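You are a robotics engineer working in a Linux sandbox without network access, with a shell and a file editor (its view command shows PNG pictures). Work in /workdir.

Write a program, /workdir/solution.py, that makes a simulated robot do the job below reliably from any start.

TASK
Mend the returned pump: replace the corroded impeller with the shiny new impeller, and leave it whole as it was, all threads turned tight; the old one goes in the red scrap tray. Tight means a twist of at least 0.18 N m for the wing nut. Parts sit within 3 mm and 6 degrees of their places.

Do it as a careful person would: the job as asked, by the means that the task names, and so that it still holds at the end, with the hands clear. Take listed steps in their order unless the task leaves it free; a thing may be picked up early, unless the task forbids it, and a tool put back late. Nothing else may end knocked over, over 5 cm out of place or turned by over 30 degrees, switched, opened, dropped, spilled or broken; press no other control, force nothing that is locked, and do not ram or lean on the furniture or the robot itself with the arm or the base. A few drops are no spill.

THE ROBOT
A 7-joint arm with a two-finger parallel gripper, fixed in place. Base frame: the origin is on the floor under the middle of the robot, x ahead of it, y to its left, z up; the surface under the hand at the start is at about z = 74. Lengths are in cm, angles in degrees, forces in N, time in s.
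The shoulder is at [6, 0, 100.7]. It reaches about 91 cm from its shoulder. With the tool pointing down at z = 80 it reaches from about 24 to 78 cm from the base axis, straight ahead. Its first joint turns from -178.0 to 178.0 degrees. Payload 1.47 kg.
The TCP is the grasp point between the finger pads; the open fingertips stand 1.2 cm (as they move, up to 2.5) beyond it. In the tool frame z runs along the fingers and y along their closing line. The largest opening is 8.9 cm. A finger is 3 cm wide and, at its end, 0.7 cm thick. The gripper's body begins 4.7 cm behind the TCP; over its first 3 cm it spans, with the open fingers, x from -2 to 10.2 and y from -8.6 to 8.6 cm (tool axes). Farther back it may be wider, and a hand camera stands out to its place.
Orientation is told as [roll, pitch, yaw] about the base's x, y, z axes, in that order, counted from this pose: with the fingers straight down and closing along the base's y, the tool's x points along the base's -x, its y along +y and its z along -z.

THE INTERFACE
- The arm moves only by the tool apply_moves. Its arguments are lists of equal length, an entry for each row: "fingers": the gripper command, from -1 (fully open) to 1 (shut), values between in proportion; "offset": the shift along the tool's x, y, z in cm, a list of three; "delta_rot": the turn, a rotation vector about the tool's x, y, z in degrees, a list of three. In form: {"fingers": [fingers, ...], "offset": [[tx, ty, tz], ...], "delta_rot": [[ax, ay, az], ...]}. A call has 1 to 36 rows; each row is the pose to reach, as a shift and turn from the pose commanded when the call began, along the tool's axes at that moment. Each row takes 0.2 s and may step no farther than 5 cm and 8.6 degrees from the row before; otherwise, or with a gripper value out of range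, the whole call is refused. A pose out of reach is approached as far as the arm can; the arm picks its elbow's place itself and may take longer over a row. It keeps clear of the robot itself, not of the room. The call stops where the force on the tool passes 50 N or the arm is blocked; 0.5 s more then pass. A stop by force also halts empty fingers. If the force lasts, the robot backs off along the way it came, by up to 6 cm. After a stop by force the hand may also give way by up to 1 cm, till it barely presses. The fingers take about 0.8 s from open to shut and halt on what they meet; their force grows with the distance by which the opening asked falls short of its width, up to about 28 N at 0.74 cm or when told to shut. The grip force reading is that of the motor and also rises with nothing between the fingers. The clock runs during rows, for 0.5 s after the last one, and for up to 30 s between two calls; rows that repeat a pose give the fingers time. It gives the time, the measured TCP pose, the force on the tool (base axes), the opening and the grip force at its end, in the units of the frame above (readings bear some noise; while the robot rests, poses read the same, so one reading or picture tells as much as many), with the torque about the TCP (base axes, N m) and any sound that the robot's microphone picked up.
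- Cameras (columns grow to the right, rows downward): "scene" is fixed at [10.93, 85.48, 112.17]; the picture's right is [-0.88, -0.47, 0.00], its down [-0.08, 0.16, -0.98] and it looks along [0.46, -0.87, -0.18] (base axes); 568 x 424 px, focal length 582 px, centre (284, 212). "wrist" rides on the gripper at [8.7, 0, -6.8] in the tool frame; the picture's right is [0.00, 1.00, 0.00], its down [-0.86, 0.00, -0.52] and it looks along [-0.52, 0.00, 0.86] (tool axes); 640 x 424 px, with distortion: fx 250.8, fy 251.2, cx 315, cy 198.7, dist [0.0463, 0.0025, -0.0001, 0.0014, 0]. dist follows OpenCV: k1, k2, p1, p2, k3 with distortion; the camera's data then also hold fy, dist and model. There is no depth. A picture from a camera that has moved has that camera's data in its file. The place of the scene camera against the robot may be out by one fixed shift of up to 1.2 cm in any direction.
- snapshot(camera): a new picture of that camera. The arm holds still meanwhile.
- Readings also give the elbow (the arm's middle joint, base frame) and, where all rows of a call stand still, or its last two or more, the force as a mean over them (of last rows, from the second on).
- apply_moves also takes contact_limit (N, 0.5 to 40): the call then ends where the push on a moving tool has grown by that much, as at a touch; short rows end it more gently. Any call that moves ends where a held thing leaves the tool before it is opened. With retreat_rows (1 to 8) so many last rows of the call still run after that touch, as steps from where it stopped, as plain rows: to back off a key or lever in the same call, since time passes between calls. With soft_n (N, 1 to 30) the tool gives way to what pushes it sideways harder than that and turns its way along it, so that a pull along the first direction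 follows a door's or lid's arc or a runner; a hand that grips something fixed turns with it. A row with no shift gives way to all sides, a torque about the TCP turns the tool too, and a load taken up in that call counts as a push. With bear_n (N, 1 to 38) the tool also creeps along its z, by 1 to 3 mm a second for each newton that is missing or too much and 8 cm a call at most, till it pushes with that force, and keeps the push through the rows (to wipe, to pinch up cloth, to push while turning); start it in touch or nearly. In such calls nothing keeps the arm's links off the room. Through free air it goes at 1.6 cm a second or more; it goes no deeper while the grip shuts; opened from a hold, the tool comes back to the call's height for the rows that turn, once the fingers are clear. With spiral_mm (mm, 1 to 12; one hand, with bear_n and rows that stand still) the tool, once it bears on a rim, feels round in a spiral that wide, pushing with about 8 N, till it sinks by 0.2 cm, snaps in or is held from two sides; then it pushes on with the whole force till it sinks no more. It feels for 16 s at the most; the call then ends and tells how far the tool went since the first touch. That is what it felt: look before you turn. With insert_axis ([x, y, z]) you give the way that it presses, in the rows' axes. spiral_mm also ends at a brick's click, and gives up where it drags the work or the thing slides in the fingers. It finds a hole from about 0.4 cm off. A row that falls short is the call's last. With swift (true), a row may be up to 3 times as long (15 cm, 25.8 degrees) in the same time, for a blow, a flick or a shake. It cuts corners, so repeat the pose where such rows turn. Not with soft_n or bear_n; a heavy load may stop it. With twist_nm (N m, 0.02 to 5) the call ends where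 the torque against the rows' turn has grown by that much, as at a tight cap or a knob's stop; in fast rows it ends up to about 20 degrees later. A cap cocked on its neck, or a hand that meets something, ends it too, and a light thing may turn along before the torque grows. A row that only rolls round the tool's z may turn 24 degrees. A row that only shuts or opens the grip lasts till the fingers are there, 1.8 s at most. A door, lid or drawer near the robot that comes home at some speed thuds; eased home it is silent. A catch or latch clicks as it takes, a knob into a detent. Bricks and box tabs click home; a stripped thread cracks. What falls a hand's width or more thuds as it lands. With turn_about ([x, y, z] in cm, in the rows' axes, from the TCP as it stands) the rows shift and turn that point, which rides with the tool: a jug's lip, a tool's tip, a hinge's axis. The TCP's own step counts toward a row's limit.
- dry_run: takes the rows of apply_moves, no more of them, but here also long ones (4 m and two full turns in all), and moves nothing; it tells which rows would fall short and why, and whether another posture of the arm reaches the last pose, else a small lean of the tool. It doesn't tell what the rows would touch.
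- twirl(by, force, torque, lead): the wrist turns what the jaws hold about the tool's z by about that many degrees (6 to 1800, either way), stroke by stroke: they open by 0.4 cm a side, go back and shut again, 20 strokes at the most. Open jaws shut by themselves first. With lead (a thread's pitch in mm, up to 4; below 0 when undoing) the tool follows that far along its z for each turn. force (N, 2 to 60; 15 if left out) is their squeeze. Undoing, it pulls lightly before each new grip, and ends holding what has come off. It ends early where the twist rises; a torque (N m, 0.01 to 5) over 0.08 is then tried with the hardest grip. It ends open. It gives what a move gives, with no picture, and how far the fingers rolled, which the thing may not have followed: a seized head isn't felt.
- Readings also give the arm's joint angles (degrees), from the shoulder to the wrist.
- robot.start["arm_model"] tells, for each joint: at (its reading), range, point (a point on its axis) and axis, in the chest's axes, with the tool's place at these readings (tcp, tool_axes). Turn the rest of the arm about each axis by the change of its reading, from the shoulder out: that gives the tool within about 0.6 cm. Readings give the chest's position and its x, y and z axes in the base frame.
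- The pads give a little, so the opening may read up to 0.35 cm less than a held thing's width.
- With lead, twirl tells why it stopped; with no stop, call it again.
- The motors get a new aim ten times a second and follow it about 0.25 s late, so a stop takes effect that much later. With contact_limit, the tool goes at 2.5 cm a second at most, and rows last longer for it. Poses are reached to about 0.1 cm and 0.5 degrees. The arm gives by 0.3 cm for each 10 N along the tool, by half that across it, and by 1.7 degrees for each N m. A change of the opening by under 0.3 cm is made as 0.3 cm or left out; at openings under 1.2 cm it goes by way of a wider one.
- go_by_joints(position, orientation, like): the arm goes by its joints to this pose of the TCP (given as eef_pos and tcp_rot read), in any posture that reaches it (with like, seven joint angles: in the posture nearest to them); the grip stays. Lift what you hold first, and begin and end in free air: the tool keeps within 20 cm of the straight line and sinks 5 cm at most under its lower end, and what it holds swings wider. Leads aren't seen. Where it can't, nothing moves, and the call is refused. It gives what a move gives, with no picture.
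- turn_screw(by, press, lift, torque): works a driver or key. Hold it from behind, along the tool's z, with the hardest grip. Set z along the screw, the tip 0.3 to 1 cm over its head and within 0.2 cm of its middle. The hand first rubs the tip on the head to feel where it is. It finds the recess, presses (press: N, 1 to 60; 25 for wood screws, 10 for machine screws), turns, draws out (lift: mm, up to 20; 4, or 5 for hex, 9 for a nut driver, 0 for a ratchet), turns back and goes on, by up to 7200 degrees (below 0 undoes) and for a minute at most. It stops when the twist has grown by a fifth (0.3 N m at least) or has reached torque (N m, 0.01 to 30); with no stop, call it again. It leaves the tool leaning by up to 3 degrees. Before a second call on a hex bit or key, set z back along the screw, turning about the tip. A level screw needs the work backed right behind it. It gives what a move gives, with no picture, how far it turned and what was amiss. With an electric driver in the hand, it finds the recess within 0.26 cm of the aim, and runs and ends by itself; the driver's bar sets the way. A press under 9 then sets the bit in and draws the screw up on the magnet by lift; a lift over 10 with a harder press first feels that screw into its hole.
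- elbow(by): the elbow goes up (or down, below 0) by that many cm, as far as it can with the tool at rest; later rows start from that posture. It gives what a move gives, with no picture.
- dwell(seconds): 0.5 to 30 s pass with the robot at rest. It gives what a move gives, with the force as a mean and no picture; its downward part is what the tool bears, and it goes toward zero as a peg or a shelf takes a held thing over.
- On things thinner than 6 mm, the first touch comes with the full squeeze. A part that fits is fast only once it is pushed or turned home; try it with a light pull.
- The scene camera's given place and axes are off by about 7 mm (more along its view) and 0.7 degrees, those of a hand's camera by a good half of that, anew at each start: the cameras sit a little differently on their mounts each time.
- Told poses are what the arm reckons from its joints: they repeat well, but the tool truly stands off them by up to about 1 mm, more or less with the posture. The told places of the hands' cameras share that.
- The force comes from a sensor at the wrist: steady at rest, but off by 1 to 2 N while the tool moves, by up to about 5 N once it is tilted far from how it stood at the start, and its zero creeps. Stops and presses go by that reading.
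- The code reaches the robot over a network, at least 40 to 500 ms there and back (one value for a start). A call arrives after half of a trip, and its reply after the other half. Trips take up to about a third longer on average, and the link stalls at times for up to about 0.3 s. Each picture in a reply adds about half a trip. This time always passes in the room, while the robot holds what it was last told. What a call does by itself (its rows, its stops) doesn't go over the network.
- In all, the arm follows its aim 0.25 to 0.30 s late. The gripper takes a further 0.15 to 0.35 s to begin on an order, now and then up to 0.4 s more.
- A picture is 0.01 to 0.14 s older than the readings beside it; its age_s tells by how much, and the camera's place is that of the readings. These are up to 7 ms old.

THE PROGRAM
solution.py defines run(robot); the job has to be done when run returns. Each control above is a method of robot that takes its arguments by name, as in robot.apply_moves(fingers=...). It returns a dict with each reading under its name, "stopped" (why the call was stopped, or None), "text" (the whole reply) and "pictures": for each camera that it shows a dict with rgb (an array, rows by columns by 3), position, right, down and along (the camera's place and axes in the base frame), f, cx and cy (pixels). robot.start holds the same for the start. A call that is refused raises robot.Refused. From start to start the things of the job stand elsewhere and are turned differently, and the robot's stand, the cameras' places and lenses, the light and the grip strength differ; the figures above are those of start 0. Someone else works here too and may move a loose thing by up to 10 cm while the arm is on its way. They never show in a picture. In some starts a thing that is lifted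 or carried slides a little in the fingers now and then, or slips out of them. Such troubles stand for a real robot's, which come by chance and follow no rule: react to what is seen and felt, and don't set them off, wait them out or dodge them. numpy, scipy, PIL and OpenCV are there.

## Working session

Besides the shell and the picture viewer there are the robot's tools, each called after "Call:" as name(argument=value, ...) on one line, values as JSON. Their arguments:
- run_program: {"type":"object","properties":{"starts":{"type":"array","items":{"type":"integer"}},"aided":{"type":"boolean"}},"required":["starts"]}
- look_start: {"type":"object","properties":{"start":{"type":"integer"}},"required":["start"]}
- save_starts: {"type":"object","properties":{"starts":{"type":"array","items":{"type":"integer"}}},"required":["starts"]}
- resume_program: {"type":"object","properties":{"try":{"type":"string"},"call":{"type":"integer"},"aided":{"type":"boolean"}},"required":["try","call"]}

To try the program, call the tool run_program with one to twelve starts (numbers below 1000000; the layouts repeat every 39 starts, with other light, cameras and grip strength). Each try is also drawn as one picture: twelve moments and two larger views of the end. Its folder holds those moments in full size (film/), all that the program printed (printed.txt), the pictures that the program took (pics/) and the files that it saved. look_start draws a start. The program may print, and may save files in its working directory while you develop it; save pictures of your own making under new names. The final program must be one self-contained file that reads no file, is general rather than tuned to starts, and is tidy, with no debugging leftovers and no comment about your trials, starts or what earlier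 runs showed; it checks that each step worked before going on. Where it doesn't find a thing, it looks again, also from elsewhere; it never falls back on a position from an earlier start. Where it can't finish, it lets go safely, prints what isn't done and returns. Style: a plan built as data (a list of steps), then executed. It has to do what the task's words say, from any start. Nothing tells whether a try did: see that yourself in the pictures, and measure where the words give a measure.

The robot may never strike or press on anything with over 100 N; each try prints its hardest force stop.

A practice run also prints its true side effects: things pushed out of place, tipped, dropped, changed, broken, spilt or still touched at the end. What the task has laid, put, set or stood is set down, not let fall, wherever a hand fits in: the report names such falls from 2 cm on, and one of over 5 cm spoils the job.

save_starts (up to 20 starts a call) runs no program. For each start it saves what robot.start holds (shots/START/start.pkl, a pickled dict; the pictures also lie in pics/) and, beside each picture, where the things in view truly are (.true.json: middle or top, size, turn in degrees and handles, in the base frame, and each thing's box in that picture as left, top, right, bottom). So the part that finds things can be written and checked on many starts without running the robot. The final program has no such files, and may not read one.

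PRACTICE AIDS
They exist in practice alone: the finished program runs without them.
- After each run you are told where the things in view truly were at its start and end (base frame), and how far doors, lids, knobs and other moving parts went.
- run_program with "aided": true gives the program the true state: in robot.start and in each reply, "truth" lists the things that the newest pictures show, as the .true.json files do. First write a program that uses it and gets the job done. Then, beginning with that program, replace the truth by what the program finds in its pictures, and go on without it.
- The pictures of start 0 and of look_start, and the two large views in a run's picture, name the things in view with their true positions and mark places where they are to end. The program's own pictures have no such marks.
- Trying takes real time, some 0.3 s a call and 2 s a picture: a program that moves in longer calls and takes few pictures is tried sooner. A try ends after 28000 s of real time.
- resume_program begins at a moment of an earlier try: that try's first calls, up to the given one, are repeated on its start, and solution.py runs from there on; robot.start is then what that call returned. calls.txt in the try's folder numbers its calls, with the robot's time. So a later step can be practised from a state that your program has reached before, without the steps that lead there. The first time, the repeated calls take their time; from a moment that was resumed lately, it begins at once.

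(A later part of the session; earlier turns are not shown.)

```bash
cd /workdir && cat src/a_geom.py src/b_view.py
```

```text
"""Mend a pump: open it, swap the corroded impeller for the new one, close it again.

Lengths are in cm, angles in degrees, forces in N. Heights of parts count from the bench.
"""
from contextlib import suppress
from dataclasses import dataclass, field
from itertools import product

import cv2
import numpy as np
from scipy.optimize import least_squares
from scipy.spatial.transform import Rotation

# The robot.
START_SURFACE = 74.0
SHOULDER = np.array([6.0, 0.0, 100.7])
ARM_LENGTH, HAND_LENGTH, WRIST_OFFSET = 63.6, 24.7, 7.6
WIDEST, FINGERTIP, CAMERA_OFFSET = 8.9, 2.5, 8.7
WRIST_RANGE = 160.0
LEANS = (0, -8, 8, -16, 16, -24, 24)     # above 0, the camera's side of the hand goes up
REACHING_LEANS = (32, 38, 44)            # for what lies too far out for those
LEAN_RANGE = (-24.0, 90.0)
STEEP = 45.0                             # at a greater lean the fingertips cannot reach the bench
FLIPPING_LEAN = -34.0                    # for taking a part that lies upside down
TRAVEL_HEIGHT, SURVEY_HEIGHT = 15.5, 32.0
CARRY_HEIGHT = 11.8                      # of the lowest point of a carried part
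ATTEMPTS = 20

# The pump.
STUD_RADIUS, STUD_TOP, PITCH = 5.3, 9.2, 0.1
NUT_SEAT, COVER_SEAT, IMPELLER_SEAT = 8.2, 7.6, 6.7
PILOT_DEPTH, SHAFT_LENGTH = 0.4, 1.7
HALF_TURNS = 12            # from the thread's start to the nut's seat
TIGHTENING_TWIST = 0.35    # N m, well over the 0.18 that counts as tight

UP = np.array([0.0, 0.0, 1.0])
POINTING_DOWN = np.diag([-1.0, 1.0, -1.0])


class Failure(Exception):
    """A step that cannot be finished."""


class Setback(Failure):
    """A mishap after which the step can be tried afresh."""


# ---------------------------------------------------------------- geometry

def turn(x=0.0, y=0.0, z=0.0):
    return Rotation.from_rotvec([x, y, z], degrees=True).as_matrix()


def turn_vector(R):
    return Rotation.from_matrix(R).as_rotvec(degrees=True)


def wrap(angle, period=360.0):
    return (angle + period / 2) % period - period / 2


def bearing(v):
    return np.degrees(np.arctan2(v[1], v[0]))


def heading(angle):
    return np.array([np.cos(np.radians(angle)), np.sin(np.radians(angle)), 0.0])


def level(p, z):
    return np.array([p[0], p[1], z])


def apart(p, q):
    return float(np.hypot(p[0] - q[0], p[1] - q[1]))


@dataclass
class Pose:
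    p: np.ndarray
    R: np.ndarray

    def __call__(self, points):
        return points @ self.R.T + self.p

    def __matmul__(self, other):
        return Pose(self(other.p), self.R @ other.R)

    def inverse(self):
        return Pose(-self.p @ self.R, self.R.T)

    def shifted(self, by):
        return Pose(self.p + by, self.R)

    def raised(self, by):
        return self.shifted(by * UP)

    def backed(self, by):
        return self.shifted(-by * self.R[:, 2])

    def turned(self, about_vertical):
        return Pose(self.p, turn(z=about_vertical) @ self.R)

    @property
    def yaw(self):
        return bearing(self.R[:, 1]) - 90.0

    @property
    def tilt(self):
        return np.degrees(np.arccos(np.clip(self.R[2, 2], -1, 1)))


def angle_between(a, b):
    return np.degrees(np.arccos(np.clip((np.sum(a.R * b.R) - 1) / 2, -1, 1)))


def standing(p, yaw):
    return Pose(np.array(p, float), turn(z=yaw))


def tool_at(p, yaw, lean=0.0):
    """The tool pointing down, its camera looking towards yaw, leaning about its closing line."""
    return Pose(np.array(p, float), turn(z=yaw) @ POINTING_DOWN @ turn(y=lean))


def is_leaning(tool):
    return tool.tilt < 177.0


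def wrist_angle(tool):
    return wrap(180.0 + bearing(tool.p) - tool.yaw)


def tool_with_wrist(p, angle):
    return tool_at(p, 180.0 + bearing(p) - angle)


def reach_margin(tool):
    back = tool.p - HAND_LENGTH * tool.R[:, 2] - SHOULDER
    along = back @ tool.R[:, 2]
    across = np.sqrt(back @ back - along ** 2)
    return ARM_LENGTH - np.hypot(along, across - WRIST_OFFSET)


def within_reach(tool):
    """The tool pose, drawn in towards the robot as far as the arm needs."""
    while reach_margin(tool) < 0:
        tool = tool.shifted(-0.2 * heading(bearing(tool.p)))
    return tool


def lathe(*profile, at=(0.0, 0.0), sides=24):
    """Corners of a convex body of revolution, given as (radius, height) pairs."""
    a = np.arange(sides) * 2 * np.pi / sides
    grow = 2 / (1 + np.cos(np.pi / sides)) if sides > 6 else 1.0
    return np.concatenate([np.c_[at[0] + grow * r * np.cos(a), at[1] + grow * r * np.sin(a),
                                 np.full(sides, z)] for r, z in profile])


def slab(half, *profile):
    """Corners of a convex plate in the xz plane."""
    return np.array([[x, y, z] for x, z in profile for y in (-half, half)])


def cylinder_round(corners):
    """The upright cylinder round a piece: x, y, radius, top."""
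    middle = (corners.min(0) + corners.max(0))[:2] / 2
    return [*middle, np.linalg.norm(corners[:, :2] - middle, axis=1).max(), corners[:, 2].max()]


@dataclass(eq=False)
class Shape:
    """A part as convex pieces, with the origin in the middle of its underside."""
    pieces: list
    colour: str
    period: float              # it looks the same after this turn
    height: float
    radius: float
    grip_height: float = 0.0   # of the TCP over the underside
    grip_width: float = 0.0
    opening: float = 0.0
    spans: list = field(default_factory=list)   # other grasps: closing line, its height, width, place on the pads
    bore: list = field(default_factory=list)    # its outlines on the top and on the underside
    tipping: float = 78.0      # let go at a smaller tilt, it comes to stand

    @property
    def middle(self):
        return self.height / 2 * UP

    def lowest(self, pose):
        return pose(np.concatenate(self.pieces))[:, 2].min()


WING = slab(0.165, (0.6, 0.14), (1.58, 0.97), (1.59, 1.79), (1.11, 1.89), (0.5, 1.03))
LUG = [lathe((0.79, 0.05), (0.79, 0.6), at=(STUD_RADIUS, 0.0), sides=16),
       slab(0.6, (4.0, 0.05), (5.0, 0.05), (5.0, 0.6), (4.0, 0.6))]
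IMPELLER_PIECES = [lathe((2.2, 0.0), (2.93, 0.33), (2.94, 0.54), (2.2, 0.85), sides=36),
                   lathe((1.09, 0.8), (1.09, 2.1), (1.0, 2.2))]
BORE = [lathe((0.49, z), sides=6) for z in (2.18, 0.0)]
ACROSS_RIM = [(heading(a), 0.45, 5.9, -0.6) for a in range(0, 180, 10)]

NUT = Shape([lathe((0.645, 0.0), (0.68, 0.84), (0.58, 0.94), sides=16), WING, WING * [-1, 1, 1]],
            "brass", 180.0, 1.8, 1.6, 3.5, 0.33, 2.2,
            [(heading(0), 1.38, 3.2, off) for off in (0, -1, 1)] + [(UP, 0.94, 1.85, 0)], tipping=40.0)
COVER = Shape([lathe((4.39, 0.05), (4.39, 0.53), sides=36), lathe((1.69, 0.5), (1.69, 2.3), (1.5, 2.5))]
              + [piece @ turn(z=a).T for a in (0, 120, 240) for piece in LUG],
              "blue", 120.0, 2.5, 6.1, 3.6, 3.39, 5.2, [(heading(a + 90), 0.3, 8.8, 0) for a in (0, 120, 240)])
NEW_IMPELLER = Shape(IMPELLER_PIECES, "brass", 60.0, 2.2, 2.95, 3.5, 2.21, 3.8, ACROSS_RIM, BORE)
OLD_IMPELLER = Shape(IMPELLER_PIECES, "brown", 60.0, 2.2, 2.95, 3.5, 2.21, 3.6, ACROSS_RIM, BORE)
TRAY = Shape([np.r_[slab(6.0, (-7.5, 0.0), (7.5, 0.0)), slab(6.6, *product((-8.1, 8.1), (3.7, 4.0)))]],
             "red", 180.0, 4.0, 10.0)
TRAY_RIM = [lathe((0.5, TRAY.height), at=at, sides=4) for t in np.linspace(-1, 1, 13) for side in (-1, 1)
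            for at in ((7.6 * t, 6.1 * side), (7.6 * side, 6.1 * t))]
TRAY_FLOOR = 0.4
ROUND_THE_WINGS = 3.8      # the opening at which the fingers turn round a nut

# The pump's body, bounded whichever way its plate, clamp and ports point.
HOUSING = lathe((4.6, 1.0), (6.3, 4.0), (6.3, 7.2))
PUMP_PIECES = [lathe((9.0, 0.8)), lathe((5.7, 1.6)), HOUSING, lathe((4.6, COVER_SEAT))] + [
    lathe((0.8, STUD_TOP), at=STUD_RADIUS * heading(a)) for a in (0, 120, 240)]


def fingertip(gap):
    """How far the fingertips stand beyond the TCP; they draw back as they open."""
    return FINGERTIP + 0.05 - 0.025 * (gap - 1.9) ** 2


def finger_pieces(gap):
    """The two fingers with their links, in the tool frame, at an opening."""
    y = gap / 2
    tip = np.array([[x, y + dy, z] for x in (-1.5, 1.5)
                    for dy, z in ((0, 2.55), (0.75, 2.55), (0, -1.6), (1.4, 1.3), (1.4, -1.6))])
    link = np.array([[x, dy, z] for x in (-1.9, 1.9)
                     for dy, z in ((y + 0.1, -0.9), (y + 1.6, -0.9), (y + 3.4, -4.7), (0.4, -4.7))])
    return [tip, link, tip * [1, -1, 1], link * [1, -1, 1]]


def hand_points(gap):
    """Points all through the fingers, the hand, its camera and the wrist, in the tool frame."""
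    y = gap / 2
    layers = ((FINGERTIP, -1.5, 1.5, y + 0.8), (1.0, -1.5, 1.5, y + 1.4), (-0.9, -1.7, 1.7, y + 1.8),
              (-2.5, -1.9, 1.9, y + 4.2), (-4.7, -2.0, 2.0, max(5.0, y + 4.2)), (-4.7, 6.6, 10.4, 2.0),
              (-7.7, -6.0, -3.0, 2.0), (-8.0, -3.0, 7.0, 5.4), (-15.0, -5.0, 5.0, 5.5), (-27.0, -7.0, 7.0, 7.0))
    return np.array([[x, side, z] for z, back, front, half in layers
                     for x in np.linspace(back, front, 4) for side in np.linspace(-half, half, 7)])


# ---------------------------------------------------------------- grasps

@dataclass
class Grasp:
    tool: Pose
    width: float
    opening: float
    doubt: float        # a cost; above 0 the grasp is good for moving the part, not for fitting it
    deep: bool = False  # the fingertips go down to what the part lies on


def top_grasps(shape, pose):
    """Grasps of a nut by its wings' faces, of the cover by its knob, of an impeller by its hub."""
    if shape is NUT:
        ways = [way for way in product((0, 180), LEANS, (0, -1.2, 1.2), (0, -15, 15)) if way[1] * way[2] >= 0]
    else:
        yaws = range(0, 360, 15)
        ways = [*product(yaws, LEANS, [0], [0]), *product(yaws, REACHING_LEANS, [-0.9], [0])]
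    for yaw, lean, off, sway in ways:
        overhang = min(shape.radius / 2, 1.5) + min(0.0, off * np.sign(lean))
        clearance = overhang * np.tan(np.radians(abs(lean)))
        tips = Pose((shape.grip_height - FINGERTIP + clearance) * UP, turn(x=sway))
        tool = pose @ tips @ tool_at(np.zeros(3), yaw, lean) @ standing([-off, 0.0, -FINGERTIP], 0.0)
        makeshift = any((pose.tilt > 1, off, sway, shape is NUT and lean))
        yield Grasp(tool, shape.grip_width, shape.opening, 2.0 * makeshift + abs(off))


def span_grasps(shape, pose):
    """Grasps across the whole part, for when it has fallen over or is hemmed in."""
    floor, overturned = shape.lowest(pose), pose.tilt > 150
    leans = LEANS + (FLIPPING_LEAN,) if overturned else LEANS
    for (line, height, width, off), side, lean in product(shape.spans, (90, -90), leans):
        line, middle, tip = pose.R @ line, pose(height * UP), fingertip(width)
        tool = tool_at(np.zeros(3), bearing(line) + side, lean)
        over_a_lug = tool.R[:, 0] @ np.cross(line, pose.R[:, 2]) > 0
        if shape is COVER and not (overturned and over_a_lug and lean < -10):
            continue
        tool = tool.shifted(middle - tool(np.array([off, 0.0, tip - 0.7])))
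        tool = tool.raised(max(0.0, floor - tool(np.array([-1.5 * np.sign(lean), 0.0, tip]))[2]))
        pads_end = floor + (1.1 + off * np.sign(lean)) * np.sin(np.radians(abs(lean)))
        too_high = max(0.0, pads_end + 0.2 - middle[2] + abs(line[2]) * width / 2)
        if abs(line[2]) < 0.6 and too_high < 0.5:
            doubt = 6.0 + off + 25 * too_high + 15 * abs(line[2])
            yield Grasp(tool, width, min(width + 1.4, WIDEST), doubt, deep=lean != FLIPPING_LEAN)


def grasps(shape, pose):
    """All grasps for which the hand need not lean too far."""
    steepest = 55.0 if shape is COVER or pose.tilt < 1 else 35.0
    return [grasp for grasp in (*top_grasps(shape, pose), *span_grasps(shape, pose))
            if grasp.tool.tilt > 180 - steepest]


def tilt_at(lean, hold):
    return (tool_at(np.zeros(3), 0.0, lean) @ hold).tilt


def hand_clearance(shape, hold, lean):
    """How high the leaning hand stays over the level on which the held part touches down."""
    tool = tool_at(np.zeros(3), 0.0, lean)
    return tool(hand_points(0.0))[:, 2].min() - shape.lowest(tool @ hold)


def righting_lean(shape, hold):
    """The hand's lean at which a part, held in this pose, comes to stand; 0 if there is none."""
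    x, _, z = hold.R[:, 2]
    lean = np.clip(np.degrees(np.arctan2(x, -z)), *LEAN_RANGE)
    while shape is not NUT and lean > STEEP and hand_clearance(shape, hold, lean) < 0.5:
        lean -= 2.0
    return lean if tilt_at(lean, hold) < shape.tipping else 0.0


# ---------------------------------------------------------------- pictures

@dataclass
class Camera:
    """What has been learnt about the wrist camera: its error on the mount, the bench's colour."""
    error: np.ndarray = field(default_factory=lambda: np.zeros(6))
    grey: np.ndarray = None


def hull_order(points):
    return cv2.convexHull(points.astype(np.float32), returnPoints=False).ravel()


def paint(polygons, shape, corner=(0, 0)):
    image = np.zeros(shape, np.uint8)
    for q in polygons:
        q = np.clip(q[hull_order(q)] - corner, -2000, 2000)
        cv2.fillConvexPoly(image, np.round(q * 16).astype(np.int32), 1, cv2.LINE_8, 4)
    return image


def disc(radius):
    size = 2 * int(round(radius)) + 1
    return cv2.getStructuringElement(cv2.MORPH_ELLIPSE, (size, size))


def sample(image, uv, how=cv2.INTER_LINEAR):
    uv = np.clip(uv, -1e4, 1e4).astype(np.float32)
    return cv2.remap(image, uv[..., 0], uv[..., 1], how)


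class View:
    """A picture of the wrist camera, with its projection and its colour masks."""

    def __init__(self, picture, tool, gap, camera, hidden=()):
        self.camera, self.tool = camera, tool
        self.focal = np.array([picture["f"], picture.get("fy", picture["f"])])
        self.centre = np.array([picture["cx"], picture["cy"]])
        self.dist = np.array(picture.get("dist", np.zeros(5)), float)
        axes = np.c_[picture["right"], picture["down"], picture["along"]]
        self.told = Pose(np.array(picture["position"], float), Rotation.from_matrix(axes).as_matrix())
        self.size = picture["rgb"].shape[:2]

        in_front = [tool(piece) for piece in finger_pieces(gap)] + [
            piece for piece in hidden if ((piece - self.told.p) @ self.told.R[:, 2]).min() > 1.0]
        covered = paint([self.pixels(piece) for piece in in_front], self.size)
        covered[-36:] = 1
        self.open = 1 - cv2.dilate(covered, disc(4 if camera.error.any() else 14))

        rgb = picture["rgb"].astype(np.float32)
        if camera.grey is None:
            camera.grey = np.median(rgb[self.open > 0], axis=0)
        r, g, b = np.moveaxis(rgb * (110.0 / camera.grey).astype(np.float32), 2, 0)
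        self.light = (r + g + b) / 3
        self.channels = np.dstack([self.light / 2, r - b, g - (r + b) / 2])
        warm, yellow = (r - b) / (r + b + 12), (g - b) / (g + b + 12)
        masks = {"brass": (np.minimum(yellow, 0.7 * warm) > 0.11) & (yellow > 0.4 * warm),
                 "brown": (warm > 0.1) & (yellow > 0.1 * warm) & (yellow < 0.55 * warm),
                 "blue": warm < -0.12,
                 "red": (warm > 0.17) & (yellow < 0.15 * warm)}
        self.mask = {name: (mask * self.open).astype(np.float32) for name, mask in masks.items()}
        self.tint = np.hypot(warm, yellow)

    @property
    def pose(self):
        error = self.camera.error
        return self.told @ Pose(error[3:], turn(*error[:3]))

    def pixels(self, points):
        pose = self.pose
        q = (points - pose.p) @ pose.R
        flat = q[..., :2] / np.maximum(q[..., 2:], 1e-3)
        x, y = flat[..., 0], flat[..., 1]
        rr = np.minimum(x * x + y * y, 9.0)
        k1, k2, p1, p2, k3 = self.dist
        k = 1 + rr * (k1 + rr * (k2 + rr * k3))
        bent = np.stack([x * k + 2 * p1 * x * y + p2 * (rr + 2 * x * x),
                         y * k + 2 * p2 * x * y + p1 * (rr + 2 * y * y)], -1)
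        return bent * self.focal + self.centre

    def outlines(self, pieces, pose):
        corners = self.pixels(pose(np.concatenate(pieces)))
        return np.split(corners, np.cumsum([len(piece) for piece in pieces])[:-1])

    def ray(self, uv):
        K = np.array([[self.focal[0], 0, self.centre[0]], [0, self.focal[1], self.centre[1]], [0, 0, 1]])
        x, y = cv2.undistortPoints(np.array([[uv]], float), K, self.dist).ravel()
        return self.pose.R @ [x, y, 1.0]

    def point_at(self, uv, z):
        origin, ray = self.pose.p, self.ray(uv)
        return origin + ray * (z - origin[2]) / min(ray[2], -0.05)

    def scale_at(self, p):
        """Pixels for each cm at a point."""
        pose = self.pose
        return self.focal[0] / max((p - pose.p) @ pose.R[:, 2], 1.0)


def grid(middle, half, cell):
    """Points of a level square, rows along y and columns along x."""
    steps = np.arange(-round(half / cell), round(half / cell) + 1) * cell
    x, y = np.meshgrid(middle[0] + steps, middle[1] + steps)
    return np.dstack([x, y, np.full_like(x, middle[2])])


def match(view, shape, pose, reach):
    """Slides a shape's silhouette over its colour's mask: the best overlap and the pixel shift."""
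    polygons = view.outlines(shape.pieces, pose)
    corners = np.concatenate(polygons)
    rim = max(2, round(0.25 * view.scale_at(pose.p)))
    low, high = corners.min(0).astype(int) - rim - 1, corners.max(0).astype(int) + rim + 2
    if (high < 0).any() or (low > view.size[::-1]).any() or (high - low).max() > 400:
        return 0.0, np.zeros(2)
    inside = paint(polygons, tuple(high - low)[::-1], low).astype(np.float32)
    around = cv2.dilate(inside, disc(rim)) - inside
    reach = int(np.ceil(reach))
    window = tuple(high - low + 2 * reach)
    crop = np.float32([[1, 0, reach - low[0]], [0, 1, reach - low[1]]])
    colour = cv2.warpAffine(view.mask[shape.colour], crop, window)
    visible = cv2.warpAffine(view.open.astype(np.float32), crop, window)
    hit = cv2.matchTemplate(colour, inside, cv2.TM_CCORR)
    spill = cv2.matchTemplate(colour, around, cv2.TM_CCORR)
    seen = np.maximum(cv2.matchTemplate(visible, inside, cv2.TM_CCORR), 0.6 * inside.sum())
    _, score, _, at = cv2.minMaxLoc(hit / (seen + spill + 1))
    return score, np.array(at, float) - reach


def depth_inside(polygons, points):
    depth = np.full(len(points), -1e9)
    for q in polygons:
        q = q[hull_order(q)]
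        side = np.roll(q, -1, 0) - q
        normal = np.c_[side[:, 1], -side[:, 0]] / np.maximum(np.hypot(*side.T), 1e-9)[:, None]
        depth = np.maximum(depth, ((q * normal).sum(1) - points @ normal.T).min(1))
    return depth


class Edges:
    """Points along the outline of some polygons, each paired with the nearest edge in a picture."""

    def __init__(self, view, polygons, reach):
        corners = np.concatenate(polygons)
        first, second, share, offset = [], [], [], 0
        for i, q in enumerate(polygons):
            a = hull_order(q)
            b = np.roll(a, -1)
            length = np.r_[0, np.cumsum(np.hypot(*(q[b] - q[a]).T))]
            along = np.linspace(0, length[-1], int(min(length[-1] / 1.5, 120)), endpoint=False)
            k = np.searchsorted(length, along, "right") - 1
            t = ((along - length[k]) / np.diff(length)[k])[:, None]
            free = depth_inside(polygons[:i] + polygons[i + 1:], q[a[k]] * (1 - t) + q[b[k]] * t) < -0.7
            first.append(offset + a[k][free])
            second.append(offset + b[k][free])
            share.append(t[free])
            offset += len(q)
        self.first, self.second, self.share = map(np.concatenate, (first, second, share))
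        side = corners[self.second] - corners[self.first]
        self.normal = np.c_[side[:, 1], -side[:, 0]] / np.hypot(*side.T)[:, None]
        points = self.points(polygons)

        steps = np.arange(-reach - 0.75, reach + 0.76, 0.25)
        lines = points[:, None] + self.normal[:, None] * steps[None, :, None]
        self.visible = sample(view.open, lines, cv2.INTER_NEAREST).all(1)
        profile = sample(view.channels, lines, cv2.INTER_CUBIC)
        slope = np.linalg.norm(profile[:, 4:] - profile[:, :-4], axis=2)
        before, here, after = slope[:, :-2], slope[:, 1:-1], slope[:, 2:]
        merit = np.sqrt(here) * np.exp(-0.5 * (steps[3:-3] / reach) ** 2) * ((here > before) & (here >= after))
        best = np.arange(len(points)), merit.argmax(1)
        bend = np.minimum(before[best] - 2 * here[best] + after[best], -1e-6)
        shift = steps[3:-3][best[1]] + np.clip(0.125 * (before[best] - after[best]) / bend, -0.25, 0.25)
        self.found = self.visible & (merit[best] > 2)
        self.target = points + self.normal * shift[:, None]

    def points(self, polygons):
        corners = np.concatenate(polygons)
        return corners[self.first] * (1 - self.share) + corners[self.second] * self.share

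    def misses(self, polygons):
        return ((self.points(polygons) - self.target) * self.normal).sum(1)[self.found]


def align(model, start, stiffness, reaches=(3.0, 2.0, 1.5)):
    """Fits model(x), a list of (view, polygons), to the pictures' edges.

    Gives x and the share of the visible outline that lies on an edge.
    """
    x = start = np.array(start, float)
    for reach in reaches:
        edges = [Edges(view, polygons, reach) for view, polygons in model(x)]

        def misses(x):
            return np.concatenate([e.misses(polygons) for e, (_, polygons) in zip(edges, model(x))])

        x = least_squares(lambda x: np.r_[misses(x), (x - start) * stiffness], x,
                          loss="cauchy", f_scale=reach / 4, max_nfev=25, ftol=1e-4).x
    return x, (np.abs(misses(x)) < 0.8).sum() / max(sum(e.visible.sum() for e in edges), 20)


def refine(views, shape, pose, freedom=(0, 1, 5), reaches=(3.0, 2.0, 1.5)):
    """Fits the chosen ones of a part's x, y, z and three turns to its edges in some views."""
    freedom = list(freedom)
    outlined = [shape.pieces, [shape.bore[int(pose.tilt > 90)]]] if shape.bore else [shape.pieces]

    def posed(x):
        change = np.zeros(6)
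        change[freedom] = x
        return Pose(pose.p + change[:3], turn(*change[3:]) @ pose.R)

    def model(x):
        at = posed(x)
        return [(view, view.outlines(pieces, at)) for view in views for pieces in outlined]

    stiffness = np.array([0.5, 0.5, 0.5, 0.02, 0.02, 0.02])[freedom]
    x, quality = align(model, np.zeros(len(freedom)), stiffness, reaches)
    return posed(x), quality


def hexagon_yaw(view, middle, bright=False):
    """Direction of a corner of the dark (or bright) hexagon round a point."""
    points = grid(middle, 0.9, 0.025)
    image = cv2.GaussianBlur(sample(view.light, view.pixels(points), cv2.INTER_CUBIC), (0, 0), 1.0)
    slope = cv2.Sobel(image, cv2.CV_32F, 1, 0) + 1j * cv2.Sobel(image, cv2.CV_32F, 0, 1)
    offset = (points[..., 0] - middle[0]) + 1j * (points[..., 1] - middle[1])
    weight = np.abs(slope) ** 2 * np.exp(-0.5 * ((np.abs(offset) - (0.32 if bright else 0.45)) / 0.14) ** 2)
    weight *= np.cos(np.angle(slope) - np.angle(offset)) * (-1 if bright else 1) > 0.7
    sixfold = (weight * np.exp(6j * np.angle(slope))).sum()
    return wrap(np.degrees(np.angle(sixfold)) / 6 + 30.0, 60.0)


def pump_candidates(views, middle, half):
    """Places where a blue disc has three brass spots round it, best first."""
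    cell = 0.4
    points = grid(middle + (NUT_SEAT + 1.0) * UP, half, cell)
    angles = np.arange(0, 120, 6.0)
    score = np.ones((len(angles),) + points.shape[:2], np.float32)
    for view in views:
        uv = view.pixels(points)
        hidden = 1 - view.open.astype(np.float32)
        blue = sample(view.mask["blue"] + 0.3 * hidden, uv)
        brass = cv2.GaussianBlur(sample(view.mask["brass"] + 0.05 * hidden, uv), (0, 0), 0.7 / cell)
        core, wide = disc(3.6 / cell).astype(np.float32), disc(11 / cell).astype(np.float32)
        filled = cv2.filter2D(blue, -1, core / core.sum())
        alone = 1 - cv2.filter2D(blue, -1, wide / wide.sum())
        for i, angle in enumerate(angles):
            spots = [cv2.warpAffine(brass, np.c_[np.eye(2), -STUD_RADIUS / cell * heading(angle + a)[:2]],
                                    brass.shape[::-1]) for a in (0, 120, 240)]
            score[i] *= filled ** 2 * alone * np.prod(np.clip(spots, 0, 0.4) / 0.4, axis=0) ** 0.5
    best = score.max(0) ** (1 / len(views))
    for _ in range(3):
        row, column = np.unravel_index(best.argmax(), best.shape)
        if best[row, column] > 0.1:
            yield standing(level(points[row, column], middle[2]), angles[score[:, row, column].argmax()])
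        cv2.circle(best, (int(column), int(row)), int(10 / cell), 0.0, -1)


def stud(pump, k, height=0.0):
    return pump.p + STUD_RADIUS * heading(pump.yaw + 120.0 * k) + height * UP


def calibrate(views, pump, camera):
    """Fits the pump's place, its nuts' turns and the camera's error to views from several sides."""
    def nut_at(x, k):
        return standing(stud(standing(level(x, pump.p[2]), x[2]), k, NUT_SEAT), x[3 + k])

    x = np.r_[pump.p[:2], pump.yaw, np.zeros(3), camera.error]
    for reach in (1.8, 0.6):
        sightings = []
        for k in range(3):
            trials = {yaw: [match(view, NUT, standing(nut_at(x, k).p, yaw), reach * view.scale_at(nut_at(x, k).p))
                            for view in views] for yaw in range(0, 180, 10)}
            x[3 + k] = max(trials, key=lambda yaw: sum(score for score, _ in trials[yaw]))
            sightings += [(view, k, view.pixels(nut_at(x, k).p + UP) + shift)
                          for view, (score, shift) in zip(views, trials[x[3 + k]]) if score > 0.4]
        if len(sightings) < 7:
            return None, None

        def misses(y):
            camera.error = y[6:]
            return np.concatenate([view.pixels(nut_at(y, k).p + UP) - uv for view, k, uv in sightings]
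                                  + [y[6:], y[3:6] - x[3:6]])

        x = least_squares(misses, x, loss="soft_l1").x
        x = least_squares(misses, x, loss="cauchy").x
        camera.error = x[6:]

    def model(y):
        camera.error = y[6:]
        return [(view, view.outlines(NUT.pieces, nut_at(y, k))) for view in views for k in range(3)]

    x, quality = align(model, x, np.r_[np.full(6, 0.01), np.ones(6)])
    camera.error = x[6:]
    if quality < 0.5:
        return None, None
    return standing(level(x, pump.p[2]), x[2]), [nut_at(x, k) for k in range(3)]
```

```bash
cd /workdir && cat src/c_bench.py
```

```text
def crossing(views, pixels):
    """The point nearest to the rays through a pixel of each view, and how far it misses them."""
    rays = [view.ray(uv) for view, uv in zip(views, pixels)]
    across = [np.eye(3) - np.outer(ray, ray) / (ray @ ray) for ray in rays]
    point = np.linalg.solve(sum(across), sum(a @ view.pose.p for a, view in zip(across, views)))
    return point, max(np.linalg.norm(a @ (point - view.pose.p)) for a, view in zip(across, views))


def patches(view, shape, bench):
    """The middles of the patches that have a shape's colour and about its size."""
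    mask = cv2.morphologyEx(view.mask[shape.colour], cv2.MORPH_CLOSE, disc(2)).astype(np.uint8)
    _, _, stats, centres = cv2.connectedComponentsWithStats(mask)
    for stat, centre in zip(stats[1:], centres[1:]):
        if stat[cv2.CC_STAT_AREA] > 15:
            pose = standing(level(view.point_at(centre, bench + shape.height / 2), bench), 0.0)
            area = paint(view.outlines(shape.pieces, pose), view.size).sum()
            if 0.2 * area < stat[cv2.CC_STAT_AREA] < 6 * area:
                yield centre


def upright_attitudes(shape):
    return [turn(z=a) for a in ([0.0] if shape.bore else np.arange(0, shape.period, 7.5))]


def fallen_attitudes(shape):
    tilts, step = (range(10, 61, 10), 10.0) if shape is COVER else (range(0, 181, 20), 30.0)
    spins = [0.0] if shape.bore else np.arange(0, shape.period, step)
    return [turn(*(tilt * heading(way))) @ turn(z=spin) for tilt in tilts for spin in spins
            for way in np.linspace(0, 360, 1 + int(16 * np.sin(np.radians(tilt))), endpoint=False)]


def best_matches(views, shape, middle, attitudes, reach):
    """The attitudes in which a shape near a point covers its colour, best first.

    Each comes as its score, itself and the pixel of the shape's middle in each view.
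    """
    trials = []
    for R in attitudes:
        pose = Pose(middle - R @ shape.middle, R)
        scores, shifts = zip(*(match(view, shape, pose, reach * view.scale_at(middle)) for view in views))
        trials.append((np.mean(scores), R, [view.pixels(middle) + shift for view, shift in zip(views, shifts)]))
    return sorted(trials, key=lambda trial: -trial[0])


def rated(views, shape, pose, freedom):
    """A pose refined by the edges, after a figure from 0 to 1 for how well it then fits."""
    pose, quality = refine(views, shape, pose, freedom)
    overlap = np.mean([match(view, shape, pose, 1)[0] for view in views])
    return np.sqrt(quality * max(overlap, 0.0)), pose


def fit_part(views, shape, middle, bench, home=None):
    """How well a part fits near a point, and its pose: on the bench, at home, raised, upside down or fallen."""
    yaw = () if shape.bore else (5,)
    flat = level(middle, bench + shape.height / 2)
    for reach in (0.7, 0.3):
        _, R, pixels = best_matches(views, shape, flat, upright_attitudes(shape), reach * shape.radius)[0]
        flat = np.mean([view.point_at(uv, flat[2]) for view, uv in zip(views, pixels)], axis=0)
    fits = [rated(views, shape, Pose(flat - shape.middle, R), (0, 1) + yaw)]
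    if shape is TRAY or fits[0][0] > 0.85:
        return fits[0]

    def consider(pose, freedom, doubt):
        fit, pose = rated(views, shape, pose, freedom)
        if shape.lowest(pose) > bench - 0.5:
            fits.append((fit - doubt, pose))
        return pose

    if home and apart(home.p, middle) < shape.radius / 2:
        consider(home, (0, 1, 2) + yaw, 0.0)
    for reach in (0.7, 0.3):
        _, R, pixels = best_matches(views, shape, middle, upright_attitudes(shape), reach * shape.radius)[0]
        middle = crossing(views, pixels)[0]
    raised = consider(Pose(middle - shape.middle, R), (0, 1, 2) + yaw, 0.03)
    if shape is not NUT:
        consider(Pose(level(raised.p, bench + shape.height), raised.R @ turn(x=180)), (0, 1) + yaw, 0.0)
    if max(fit for fit, _ in fits) < (0.9 if shape.bore else 0.82):
        for _, R, pixels in best_matches(views, shape, middle, fallen_attitudes(shape), 0.4 * shape.radius)[:8]:
            consider(Pose(crossing(views, pixels)[0] - R @ shape.middle, R), range(6), 0.06)
    return max(fits, key=lambda trial: trial[0])


class BenchMap:
    """Where the bench has been seen bare, and how far its free room reaches."""
    HALF, CELL = 50.0, 0.5

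    def __init__(self, middle):
        self.middle = middle
        self.points = grid(middle, self.HALF, self.CELL)
        self.from_middle = self.distances_from(middle)
        self.bare = np.zeros(self.from_middle.shape, bool)
        self.low = self.from_middle < 12.0
        self.room = np.zeros(self.bare.shape, np.float32)

    def bare_in(self, view):
        light = cv2.GaussianBlur(np.log(view.light + 10), (0, 0), 1.2)
        slope = np.hypot(cv2.Sobel(light, cv2.CV_32F, 1, 0), cv2.Sobel(light, cv2.CV_32F, 0, 1)) / 8
        plain = (slope < 0.016) & (cv2.blur(view.tint, (5, 5)) < 0.075) & (view.open > 0)
        plain = cv2.morphologyEx(plain.astype(np.uint8), cv2.MORPH_OPEN, disc(3))
        labels = cv2.connectedComponents(plain, connectivity=4)[1].astype(np.float32)
        labels = sample(labels, view.pixels(self.points), cv2.INTER_NEAREST).astype(int)
        seed = self.bare if self.bare.any() else np.abs(self.from_middle - 12.0) < 2.0
        share = np.bincount(labels[seed], minlength=labels.max() + 1) / np.maximum(np.bincount(labels.ravel()), 1)
        counts = np.bincount(labels[seed], minlength=labels.max() + 1)
        share[0] = counts[0] = 0
        return (labels > 0) & ((labels == counts.argmax()) | (share[labels] > 0.7))

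    def add(self, view):
        self.bare |= self.bare_in(view)
        uv = view.pixels(self.points)
        self.low |= (sample(view.mask["red"], uv) > 0.5)
        region = cv2.morphologyEx((self.bare | self.low).astype(np.uint8), cv2.MORPH_CLOSE, disc(4))
        outlines = cv2.findContours(region, cv2.RETR_EXTERNAL, cv2.CHAIN_APPROX_SIMPLE)[0]
        region = cv2.drawContours(np.zeros_like(region), [max(outlines, key=cv2.contourArea)], 0, 1, -1)
        self.room = np.minimum(self.distances(region) - self.distances(1 - region), self.HALF - self.from_middle)

    def distances(self, region):
        return cv2.distanceTransform(region.astype(np.uint8), cv2.DIST_L2, 5) * self.CELL

    def distances_from(self, p):
        return np.linalg.norm(self.points[..., :2] - p[:2], axis=2)

    def room_at(self, points):
        """How far inside the free room the worst of some points lies."""
        cells = (np.atleast_2d(points)[:, :2] - self.middle[:2] + self.HALF) / self.CELL
        column, row = np.clip(np.round(cells).astype(int), 0, len(self.room) - 1).T
        return self.room[row, column].min()
```

```bash
cd /workdir && cat src/d_arm.py && sed -n 1,330p src/e_job.py
```

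```text
# ---------------------------------------------------------------- the arm

class Arm:
    """Moves of the tool, given in the base frame."""

    def __init__(self, robot):
        self.robot, self.reading = robot, robot.start
        self.camera = Camera()
        self.pose = self.measured
        self.opening = self.gap

    @property
    def measured(self):
        R = Rotation.from_euler("xyz", self.reading["tcp_rot"], degrees=True).as_matrix()
        return Pose(np.array(self.reading["eef_pos"], float), R @ POINTING_DOWN)

    @property
    def gap(self):
        return self.reading["finger_gap"]

    @property
    def twist(self):
        return self.reading["wrist_torque"][2]

    def follow(self, poses, **guards):
        """Runs through poses, one a row. Tells whether a guard or a force stopped it."""
        fingers = float(np.clip(1 - 2 * self.opening / WIDEST, -1, 1))
        for first in range(0, len(poses), 36):
            part = poses[first:first + 36]
            rows = [self.pose.inverse() @ pose for pose in part]
            self.reading = self.robot.apply_moves(
                fingers=[fingers] * len(rows), offset=[row.p.tolist() for row in rows],
                delta_rot=[turn_vector(row.R).tolist() for row in rows], **guards)
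            stop, text = self.reading["stopped"] or "", self.reading["text"]
            if "row's line" in stop:
                way, gone = part[-1].p - self.pose.p, self.measured.p - self.pose.p
                share = np.clip(gone @ way / max(way @ way, 1e-9), 0, 1)
                self.pose = Pose(self.pose.p + share * way, part[int(share * (len(part) - 1))].R)
            elif stop or "bear_n" in guards or "out of reach" in text:
                self.pose = self.measured
            else:
                self.pose = part[-1]
            if "left the tool" in stop:
                raise Setback("a part slipped out of the fingers")
            if stop:
                return True
        return False

    def move(self, goal, step=3.0, rest=1, **guards):
        """A straight move, the wrist turning the way that keeps it inside its range."""
        start = self.pose
        spin = wrap(bearing(goal.p) - bearing(start.p)) - (wrist_angle(goal) - wrist_angle(start))
        lean = turn_vector(start.R.T @ turn(z=-spin) @ goal.R)
        count = max(1, int(np.ceil(max(np.linalg.norm(goal.p - start.p) / step,
                                       (abs(spin) + np.linalg.norm(lean)) / 8.0))))
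        shares = [(i + 1) / count for i in range(count)] + [1.0] * rest
        return self.follow([Pose(start.p + t * (goal.p - start.p), turn(z=t * spin) @ start.R @ turn(*(t * lean)))
                            for t in shares], **guards)

    def trim(self, goal):
        """In free air, takes out what the measured pose lacks of a goal."""
        if angle_between(self.measured, goal) > 0.8:
            self.pose = self.measured
            self.move(goal)
        if np.linalg.norm(self.measured.p - goal.p) > 0.07:
            self.pose = Pose(self.measured.p, self.pose.R)
            self.move(goal)
        if np.linalg.norm(self.measured.p - goal.p) > 0.6:
            raise Setback("the arm falls short of its goal")

    def come_to_rest(self):
        self.follow([self.pose] * 2)
        self.pose = Pose(level(self.pose.p, self.measured.p[2]), self.pose.R)

    def lower(self, by, limit=2.5, step=0.12):
        """Goes down till it touches; tells whether it did."""
        return self.move(self.pose.raised(-by), step=step, rest=0, contact_limit=limit)

    def roll(self, angle, **guards):
        """Turns the wrist, clockwise as seen from above."""
        count = max(1, int(np.ceil(abs(angle) / 22.5)))
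        return self.follow([self.pose.turned(-angle * (i + 1) / count) for i in range(count)], **guards)

    def bear(self, force, **guards):
        return self.follow([self.pose] * 5, bear_n=force, insert_axis=(-UP @ self.pose.R).tolist(), **guards)

    def grip(self, opening):
        self.opening = opening
        self.follow([self.pose])

    def swing_to(self, goal):
        """Goes by the joints, into the posture with the elbow up."""
        angles = Rotation.from_matrix(goal.R @ POINTING_DOWN).as_euler("xyz", degrees=True)
        self.reading = self.robot.go_by_joints(
            position=goal.p.tolist(), orientation=angles.tolist(),
            like=[float(bearing(goal.p)), 20, 0, 90, 0, 70, float(wrist_angle(goal))])
        self.pose = self.measured if self.reading["stopped"] else goal
        self.follow([self.pose])

    def straighten(self):
        if abs(self.reading["joint angles"][2]) > 25:
            self.reading = self.robot.elbow(by=15)

    def look(self, hidden=()):
        picture = self.robot.snapshot(camera="wrist")["pictures"]["wrist"]
        return View(picture, self.measured, self.gap, self.camera, hidden)


# ---------------------------------------------------------------- the job

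@dataclass(eq=False)
class Part:
    name: str
    shape: Shape
    mounted: bool = False
    pose: Pose = None          # where it was last seen or left
    home: Pose = None          # its place on the pump
    hold: Pose = None          # its pose in the tool frame, while it is held
    makeshift: bool = False    # the hold is no good for fitting it
    askew: bool = False        # it is not held as was meant
    failed_grasps: list = field(default_factory=list)

    @property
    def sag(self):
        """How much lower than its hold tells it may hang."""
        return 1.5 * self.shape.radius * self.askew


class Job:
    def __init__(self, robot):
        self.arm = Arm(robot)
        self.bench = START_SURFACE
        self.pump = self.map = self.hub_top = None
        self.nuts = [Part(f"wing nut {k + 1}", NUT, mounted=True) for k in range(3)]
        self.cover = Part("cover", COVER, mounted=True)
        self.old = Part("corroded impeller", OLD_IMPELLER, mounted=True)
        self.new = Part("new impeller", NEW_IMPELLER)
        self.tray = Part("scrap tray", TRAY)
        self.parts = self.nuts + [self.cover, self.old, self.new, self.tray]

    # -- getting about

    def above(self, tool):
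        """The tool raised till the whole hand, and what it holds, is clear of the pump."""
        lacking = [TRAVEL_HEIGHT - FINGERTIP - tool(hand_points(0.0))[:, 2].min()]
        lacking += [CARRY_HEIGHT + part.sag - part.shape.lowest(tool @ part.hold) for part in self.parts if part.hold]
        return within_reach(tool.raised(max(0.0, self.bench + max(lacking))))

    def square_over(self, p):
        """The tool at a point with its camera to the side, whichever side is nearer."""
        return tool_with_wrist(p, np.copysign(90.0, wrist_angle(self.arm.pose)))

    def rise(self):
        arm = self.arm
        if self.above(arm.pose).p[2] > arm.pose.p[2] + 0.5:
            arm.move(self.above(arm.pose), rest=0)
        if is_leaning(arm.pose):
            arm.move(self.above(tool_at(arm.pose.p, arm.pose.yaw)))

    def travel(self, tool):
        """Up, across, and down again with a guard."""
        arm = self.arm
        if apart(arm.pose.p, tool.p) > 1.0 or angle_between(arm.pose, tool) > 10:
            self.rise()
            for station in [tool_at(tool.p, tool.yaw), tool] if is_leaning(tool) else [tool]:
                if arm.move(self.above(station)):
                    raise Setback("the arm met something on its way")
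                arm.straighten()
        self.descend(tool)

    def descend(self, tool):
        arm = self.arm
        if tool.p[2] < arm.pose.p[2] - 0.3 and arm.move(tool, step=0.5, contact_limit=5):
            raise Setback("the hand met something on its way down")
        if np.linalg.norm(arm.pose.p - tool.p) > 0.01:
            arm.move(tool)

    def approach(self, tool):
        self.travel(tool)
        self.arm.trim(tool)

    def obstacles(self, part, floor):
        """Upright cylinders round all else that stands over a level: x, y, radius, top."""
        pieces = [self.pump(piece) for piece in PUMP_PIECES]
        for other in self.parts:
            if other is not part and other.pose:
                pieces += map(other.pose, TRAY_RIM if other is self.tray else other.shape.pieces)
        cylinders = np.array([cylinder_round(piece) for piece in pieces])
        return cylinders[cylinders[:, 3] > floor + 0.3]

    def crowding(self, tool, opening, obstacles):
        """A cost for how near the open hand comes to obstacles and to room that was not seen free."""
        points = tool(hand_points(opening))
        beside = np.linalg.norm(points[:, None, :2] - obstacles[:, :2], axis=2) - obstacles[:, 2]
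        gap = np.maximum(beside, points[:, 2:] - obstacles[:, 3]).min(initial=np.inf)
        return 8 * max(0, 1.2 - gap) ** 2 + max(0, 3 - self.map.room_at(points))

    def strain(self, tool):
        """A cost for how awkward a pose is for the arm."""
        wrist, tilt = wrist_angle(tool), 180 - tool.tilt
        forearm_low = tilt > STEEP and abs(wrist) < 45.0
        if forearm_low or abs(wrist) > WRIST_RANGE or reach_margin(tool.raised(2.0)) < 0:
            return np.inf
        return 0.1 * tilt + 0.01 * max(0, abs(wrist) - 100) + 0.002 * abs(wrist - wrist_angle(self.arm.pose))

    def probe(self, p, expected):
        """The height of a top, felt with the shut fingertips."""
        arm = self.arm
        self.rise()
        arm.grip(0.0)
        self.approach(self.above(self.square_over(p)))
        if not arm.lower(arm.pose.p[2] - FINGERTIP - expected - 1.0, limit=4, step=0.4):
            if not arm.lower(4.0, step=0.08):
                raise Setback("nothing was felt where the pump's top should be")
        top = arm.measured.p[2] - FINGERTIP + 0.04
        arm.move(arm.pose.raised(0.6), rest=0)
        return top

    # -- finding things

    def look(self, sought=None):
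        """A picture, without the held part and whatever could be taken for the sought one."""
        hidden = []
        for part in self.parts:
            if part.hold:
                hidden += map(self.arm.measured @ part.hold, part.shape.pieces)
            elif sought not in (None, part) and part.pose and part.shape.colour in ("brass", "brown"):
                hidden += map(part.pose, part.shape.pieces)
        if sought is self.cover and sought.pose.p[2] < self.bench + COVER_SEAT / 2:
            hidden.append(self.pump(HOUSING))
        return self.arm.look(hidden)

    def hover(self, spot, height, wrist):
        """Goes to where the camera has a spot a little ahead of it."""
        tool = tool_with_wrist(level(spot, self.bench + height), wrist)
        self.travel(within_reach(tool.shifted((CAMERA_OFFSET - 0.4 * height) * heading(tool.yaw))))

    def find_pump(self):
        arm = self.arm
        arm.grip(0.0)
        height = max(arm.pose.p[2], self.bench + SURVEY_HEIGHT)
        for direction, (out, wrist) in product((0, -35, 35, -70, 70), ((62, 150.0), (56, 90.0), (56, -90.0))):
            arm.swing_to(within_reach(tool_with_wrist(level(out * heading(direction), height), wrist)))
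            arm.camera.grey = None
            for guess in pump_candidates([arm.look()], level(60 * heading(direction), self.bench), 32.0):
                if self.measure_pump(guess):
                    return
        raise Failure("no pump was seen")

    def measure_pump(self, guess):
        """Looks at a likely pump from all sides and feels its height; tells whether it is one."""
        arm = self.arm

        def view_from(back, ahead, height, wrist):
            tool = tool_with_wrist(guess.p - back * heading(bearing(guess.p)) + height * UP, wrist)
            self.travel(within_reach(tool.shifted(ahead * heading(tool.yaw))))
            return arm.look()

        arm.camera.grey = None
        views = [view_from(6, 2, SURVEY_HEIGHT, wrist) for wrist in (90, -90)]
        guess = next(pump_candidates(views, guess.p, 6.0), None)
        if not guess:
            return False
        views += [view_from(back, 4, TRAVEL_HEIGHT + 0.5, wrist)
                  for back, wrist in ((9, -90), (0, -90), (0, 0), (0, 90), (9, 90))]
        knob = COVER_SEAT + COVER.height
        for felt in (False, True):
            if felt:
                self.bench = self.probe(guess.p, self.bench + knob) - knob
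            guess, nut_poses = calibrate(views, standing(level(guess.p, self.bench), guess.yaw), arm.camera)
            if not guess:
                arm.camera.error = np.zeros(6)
                self.rise()
                return False
        self.pump = guess
        for nut, pose in zip(self.nuts, nut_poses):
            nut.pose = nut.home = pose
        self.cover.pose = self.cover.home = self.pump.raised(COVER_SEAT)
        self.map = BenchMap(self.pump.p)
        for view in views:
            self.map.add(view)
        return True

    def places_to_look(self, part):
        """Where a part was last, then the patches of its colour that show from high up all round."""
        middle = (part.pose or self.pump).p
        if part.pose:
            yield middle
        for direction, distance in ((0, 0), (90, 20), (-90, 20), (180, 18), (135, 30), (-135, 30)):
            spot = middle + distance * heading(bearing(middle) + direction)
            for wrist in sorted((90, -90), key=lambda angle: abs(angle - wrist_angle(self.arm.pose))):
                self.hover(spot, SURVEY_HEIGHT, wrist)
                view = self.look(part)
                self.map.add(view)
                spots = [view.point_at(uv, self.bench + 1.0) for uv in patches(view, part.shape, self.bench)]
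                yield from sorted((p for p in spots if self.map.room_at(p) > 0), key=lambda p: apart(p, middle))[:2]

    def examine(self, part, spot):
        """Looks at a spot from two sides; notes the part's pose and tells whether it is near there."""
        shape, wrists = part.shape, (-90.0, 90.0)
        if 4.0 < apart(spot, self.pump.p) < 12.5:
            facing_pump = wrist_angle(tool_at(spot, bearing(self.pump.p - spot)))
            wrists = [np.clip(wrap(facing_pump + side), -150, 150) for side in (-45, 45)]
        views = []
        for wrist in sorted(wrists, key=lambda angle: abs(angle - wrist_angle(self.arm.pose))):
            self.hover(spot, TRAVEL_HEIGHT + max(0, 1.4 * shape.radius - 4), wrist)
            views.append(self.look(part))
        crossings = [crossing(views, pair) for pair in product(*(patches(view, shape, self.bench) for view in views))]
        middles = [p for p, miss in crossings if miss < 0.3 * shape.radius
                   and -shape.radius < p[2] - self.bench < TRAVEL_HEIGHT and self.map.room_at(p) > 0]
        for middle in sorted(middles, key=lambda p: apart(p, spot))[:2]:
            fit, pose = fit_part(views, shape, middle, self.bench, part.home)
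            if fit > 0.55:
                turns = [pose @ standing(np.zeros(3), a) for a in np.arange(0, 360, shape.period)]
                part.pose = min(turns, key=lambda turned: angle_between(turned, part.pose or pose))
                return True
        return False

    def locate(self, part):
        """Finds a part, and notes whether it sits on its stud, studs or shaft."""
        for spot in self.places_to_look(part):
            if self.examine(part, spot) and (apart(part.pose.p, spot) < 4.0 or self.examine(part, part.pose.p)):
                pose, home = part.pose, part.home
                part.mounted = bool(home and apart(pose.p, home.p) < 0.4 and pose.p[2] < home.p[2] + 1.2)
                return
        raise Failure(f"the {part.name} was not found")

    def measure(self, part):
        """Brings a part's pose up to date from where the hand is; tells whether it is there."""
        shape, view = part.shape, self.look(part)
        middle = part.pose(shape.middle)
        attitudes = [turn(z=a) @ part.pose.R for a in ([0] if shape.bore else range(-16, 17, 8))]
        _, R, (uv,) = best_matches([view], shape, middle, attitudes, 1.0)[0]
        pose = Pose(view.point_at(uv, middle[2]) - R @ shape.middle, R)
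        if shape.bore and pose.tilt < 1:
            pose = standing(pose.p, hexagon_yaw(view, pose(shape.height * UP)))
        fit, pose = rated([view], shape, pose, (0, 1) if shape.bore else (0, 1, 5))
        if fit < (0.7 if shape is TRAY else 0.5):
            return False
        part.pose = pose
        return True

    # -- handling

    def best_grasp(self, part):
        obstacles = self.obstacles(part, part.shape.lowest(part.pose))

        def cost(grasp):
            tool = grasp.tool
            if np.isinf(self.strain(tool)):
                return np.inf
            hold = tool.inverse() @ part.pose
            total = self.strain(tool) + self.crowding(tool, grasp.opening, obstacles) + grasp.doubt
            if part is not self.old:
                total += 0.2 * max(0.0, tilt_at(righting_lean(part.shape, hold), hold) - 25.0)
            total += sum(12 * np.exp(-angle_between(tool, failed) / 25)
                         for failed in part.failed_grasps if apart(tool.p, failed.p) < 2.5)
            if part is self.cover:
                total += 0.05 * abs(abs(wrist_angle(part.home @ hold.inverse())) - 90)
            return total

        return cheapest(grasps(part.shape, part.pose), cost, f"the {part.name} cannot be reached")

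    def close_on(self, part, width):
        """Shuts the fingers on a part and notes how it lies in them."""
        arm = self.arm
        before = arm.measured
        arm.grip(0.0)
        hold = before.inverse() @ part.pose
        part.hold, part.makeshift = Pose(hold.p * [1, 0, 1], hold.R), False
        part.askew = abs(arm.gap - width) > 0.15 + 0.08 * width
        if part.askew:
            raise Setback(f"the fingers missed the {part.name}")

    def pick_up(self, part):
        arm = self.arm
        chosen = self.best_grasp(part)
        part.failed_grasps.append(chosen.tool)
        arm.grip(chosen.opening)
        self.travel(within_reach(chosen.tool.raised(4.0)))
        if not self.measure(part):
            raise Setback(f"the {part.name} is not where it was seen")
        grasp = min(grasps(part.shape, part.pose), default=chosen, key=lambda g: (
            angle_between(g.tool, chosen.tool) + 5 * np.linalg.norm(g.tool.p - chosen.tool.p)
            + 100 * abs(g.width - chosen.width)))
        self.descend(grasp.tool.backed(2.3))
        arm.trim(grasp.tool.backed(2.3))
        self.descend(grasp.tool.raised(0.4 * grasp.deep))
        if grasp.deep and arm.lower(0.9, limit=2, step=0.05):
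            arm.move(arm.pose.raised(0.1))
        self.close_on(part, grasp.width)
        part.makeshift = grasp.doubt > 0
        part.failed_grasps.clear()
        self.lift(part)

    def still_held(self, part):
        return bool(part.hold) and self.arm.gap > 0.6 * part.shape.grip_width

    def lift(self, part):
        part.mounted = False
        self.arm.move(self.arm.pose.backed(1.5), step=0.5)
        if not self.still_held(part):
            raise Setback(f"the {part.name} slipped out of the fingers")

    def let_go(self, part):
        arm = self.arm
        if part.hold:
            part.pose, part.hold = arm.measured @ part.hold, None
        arm.grip(max(arm.gap + 1.4, part.shape.opening))
        arm.move(within_reach(arm.pose.backed(max(4.0, part.shape.radius))))

    def free_spot(self, part):
        """A bare place near the pump where the hand has room."""
        bench, points = self.map, self.map.points
        radius = part.shape.radius
        space = np.minimum(bench.distances(bench.bare) - radius, bench.from_middle - 13.0 - radius / 2)
        for other in self.parts:
            if other is not part and other.pose and not other.mounted:
                space = np.minimum(space, bench.distances_from(other.pose.p) - other.shape.radius - radius - 1.0)
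        out = np.hypot(points[..., 0], points[..., 1])
        cost = ((bench.from_middle + bench.distances_from(self.arm.pose.p)) / 2 + 10 * np.maximum(0, 3.5 - space)
                + 2 * np.maximum(0, 14 - bench.room) + np.maximum(0, 52 - out) + 3 * np.maximum(0, out - 70))
        best = np.unravel_index(cost.argmin(), cost.shape)
        if space[best] < 1.0:
            raise Failure(f"there is no room on the bench for the {part.name}")
        return points[best]

    def resting_tool(self, part, spot, leans):
        """The tool's pose, at one of some leans, when the held part or a fingertip touches down at a spot."""
        tools, obstacles, opening = [], self.obstacles(part, self.bench), self.arm.gap + 1.6
        for yaw, lean in product(range(0, 360, 15), leans):
            tool = tool_at(np.zeros(3), yaw, lean)
            pose = tool @ part.hold
            lowest = min(part.shape.lowest(pose), tool(finger_pieces(opening)[0])[:, 2].min())
            tools.append(tool.shifted(spot - level(pose(part.shape.middle), lowest)))
```

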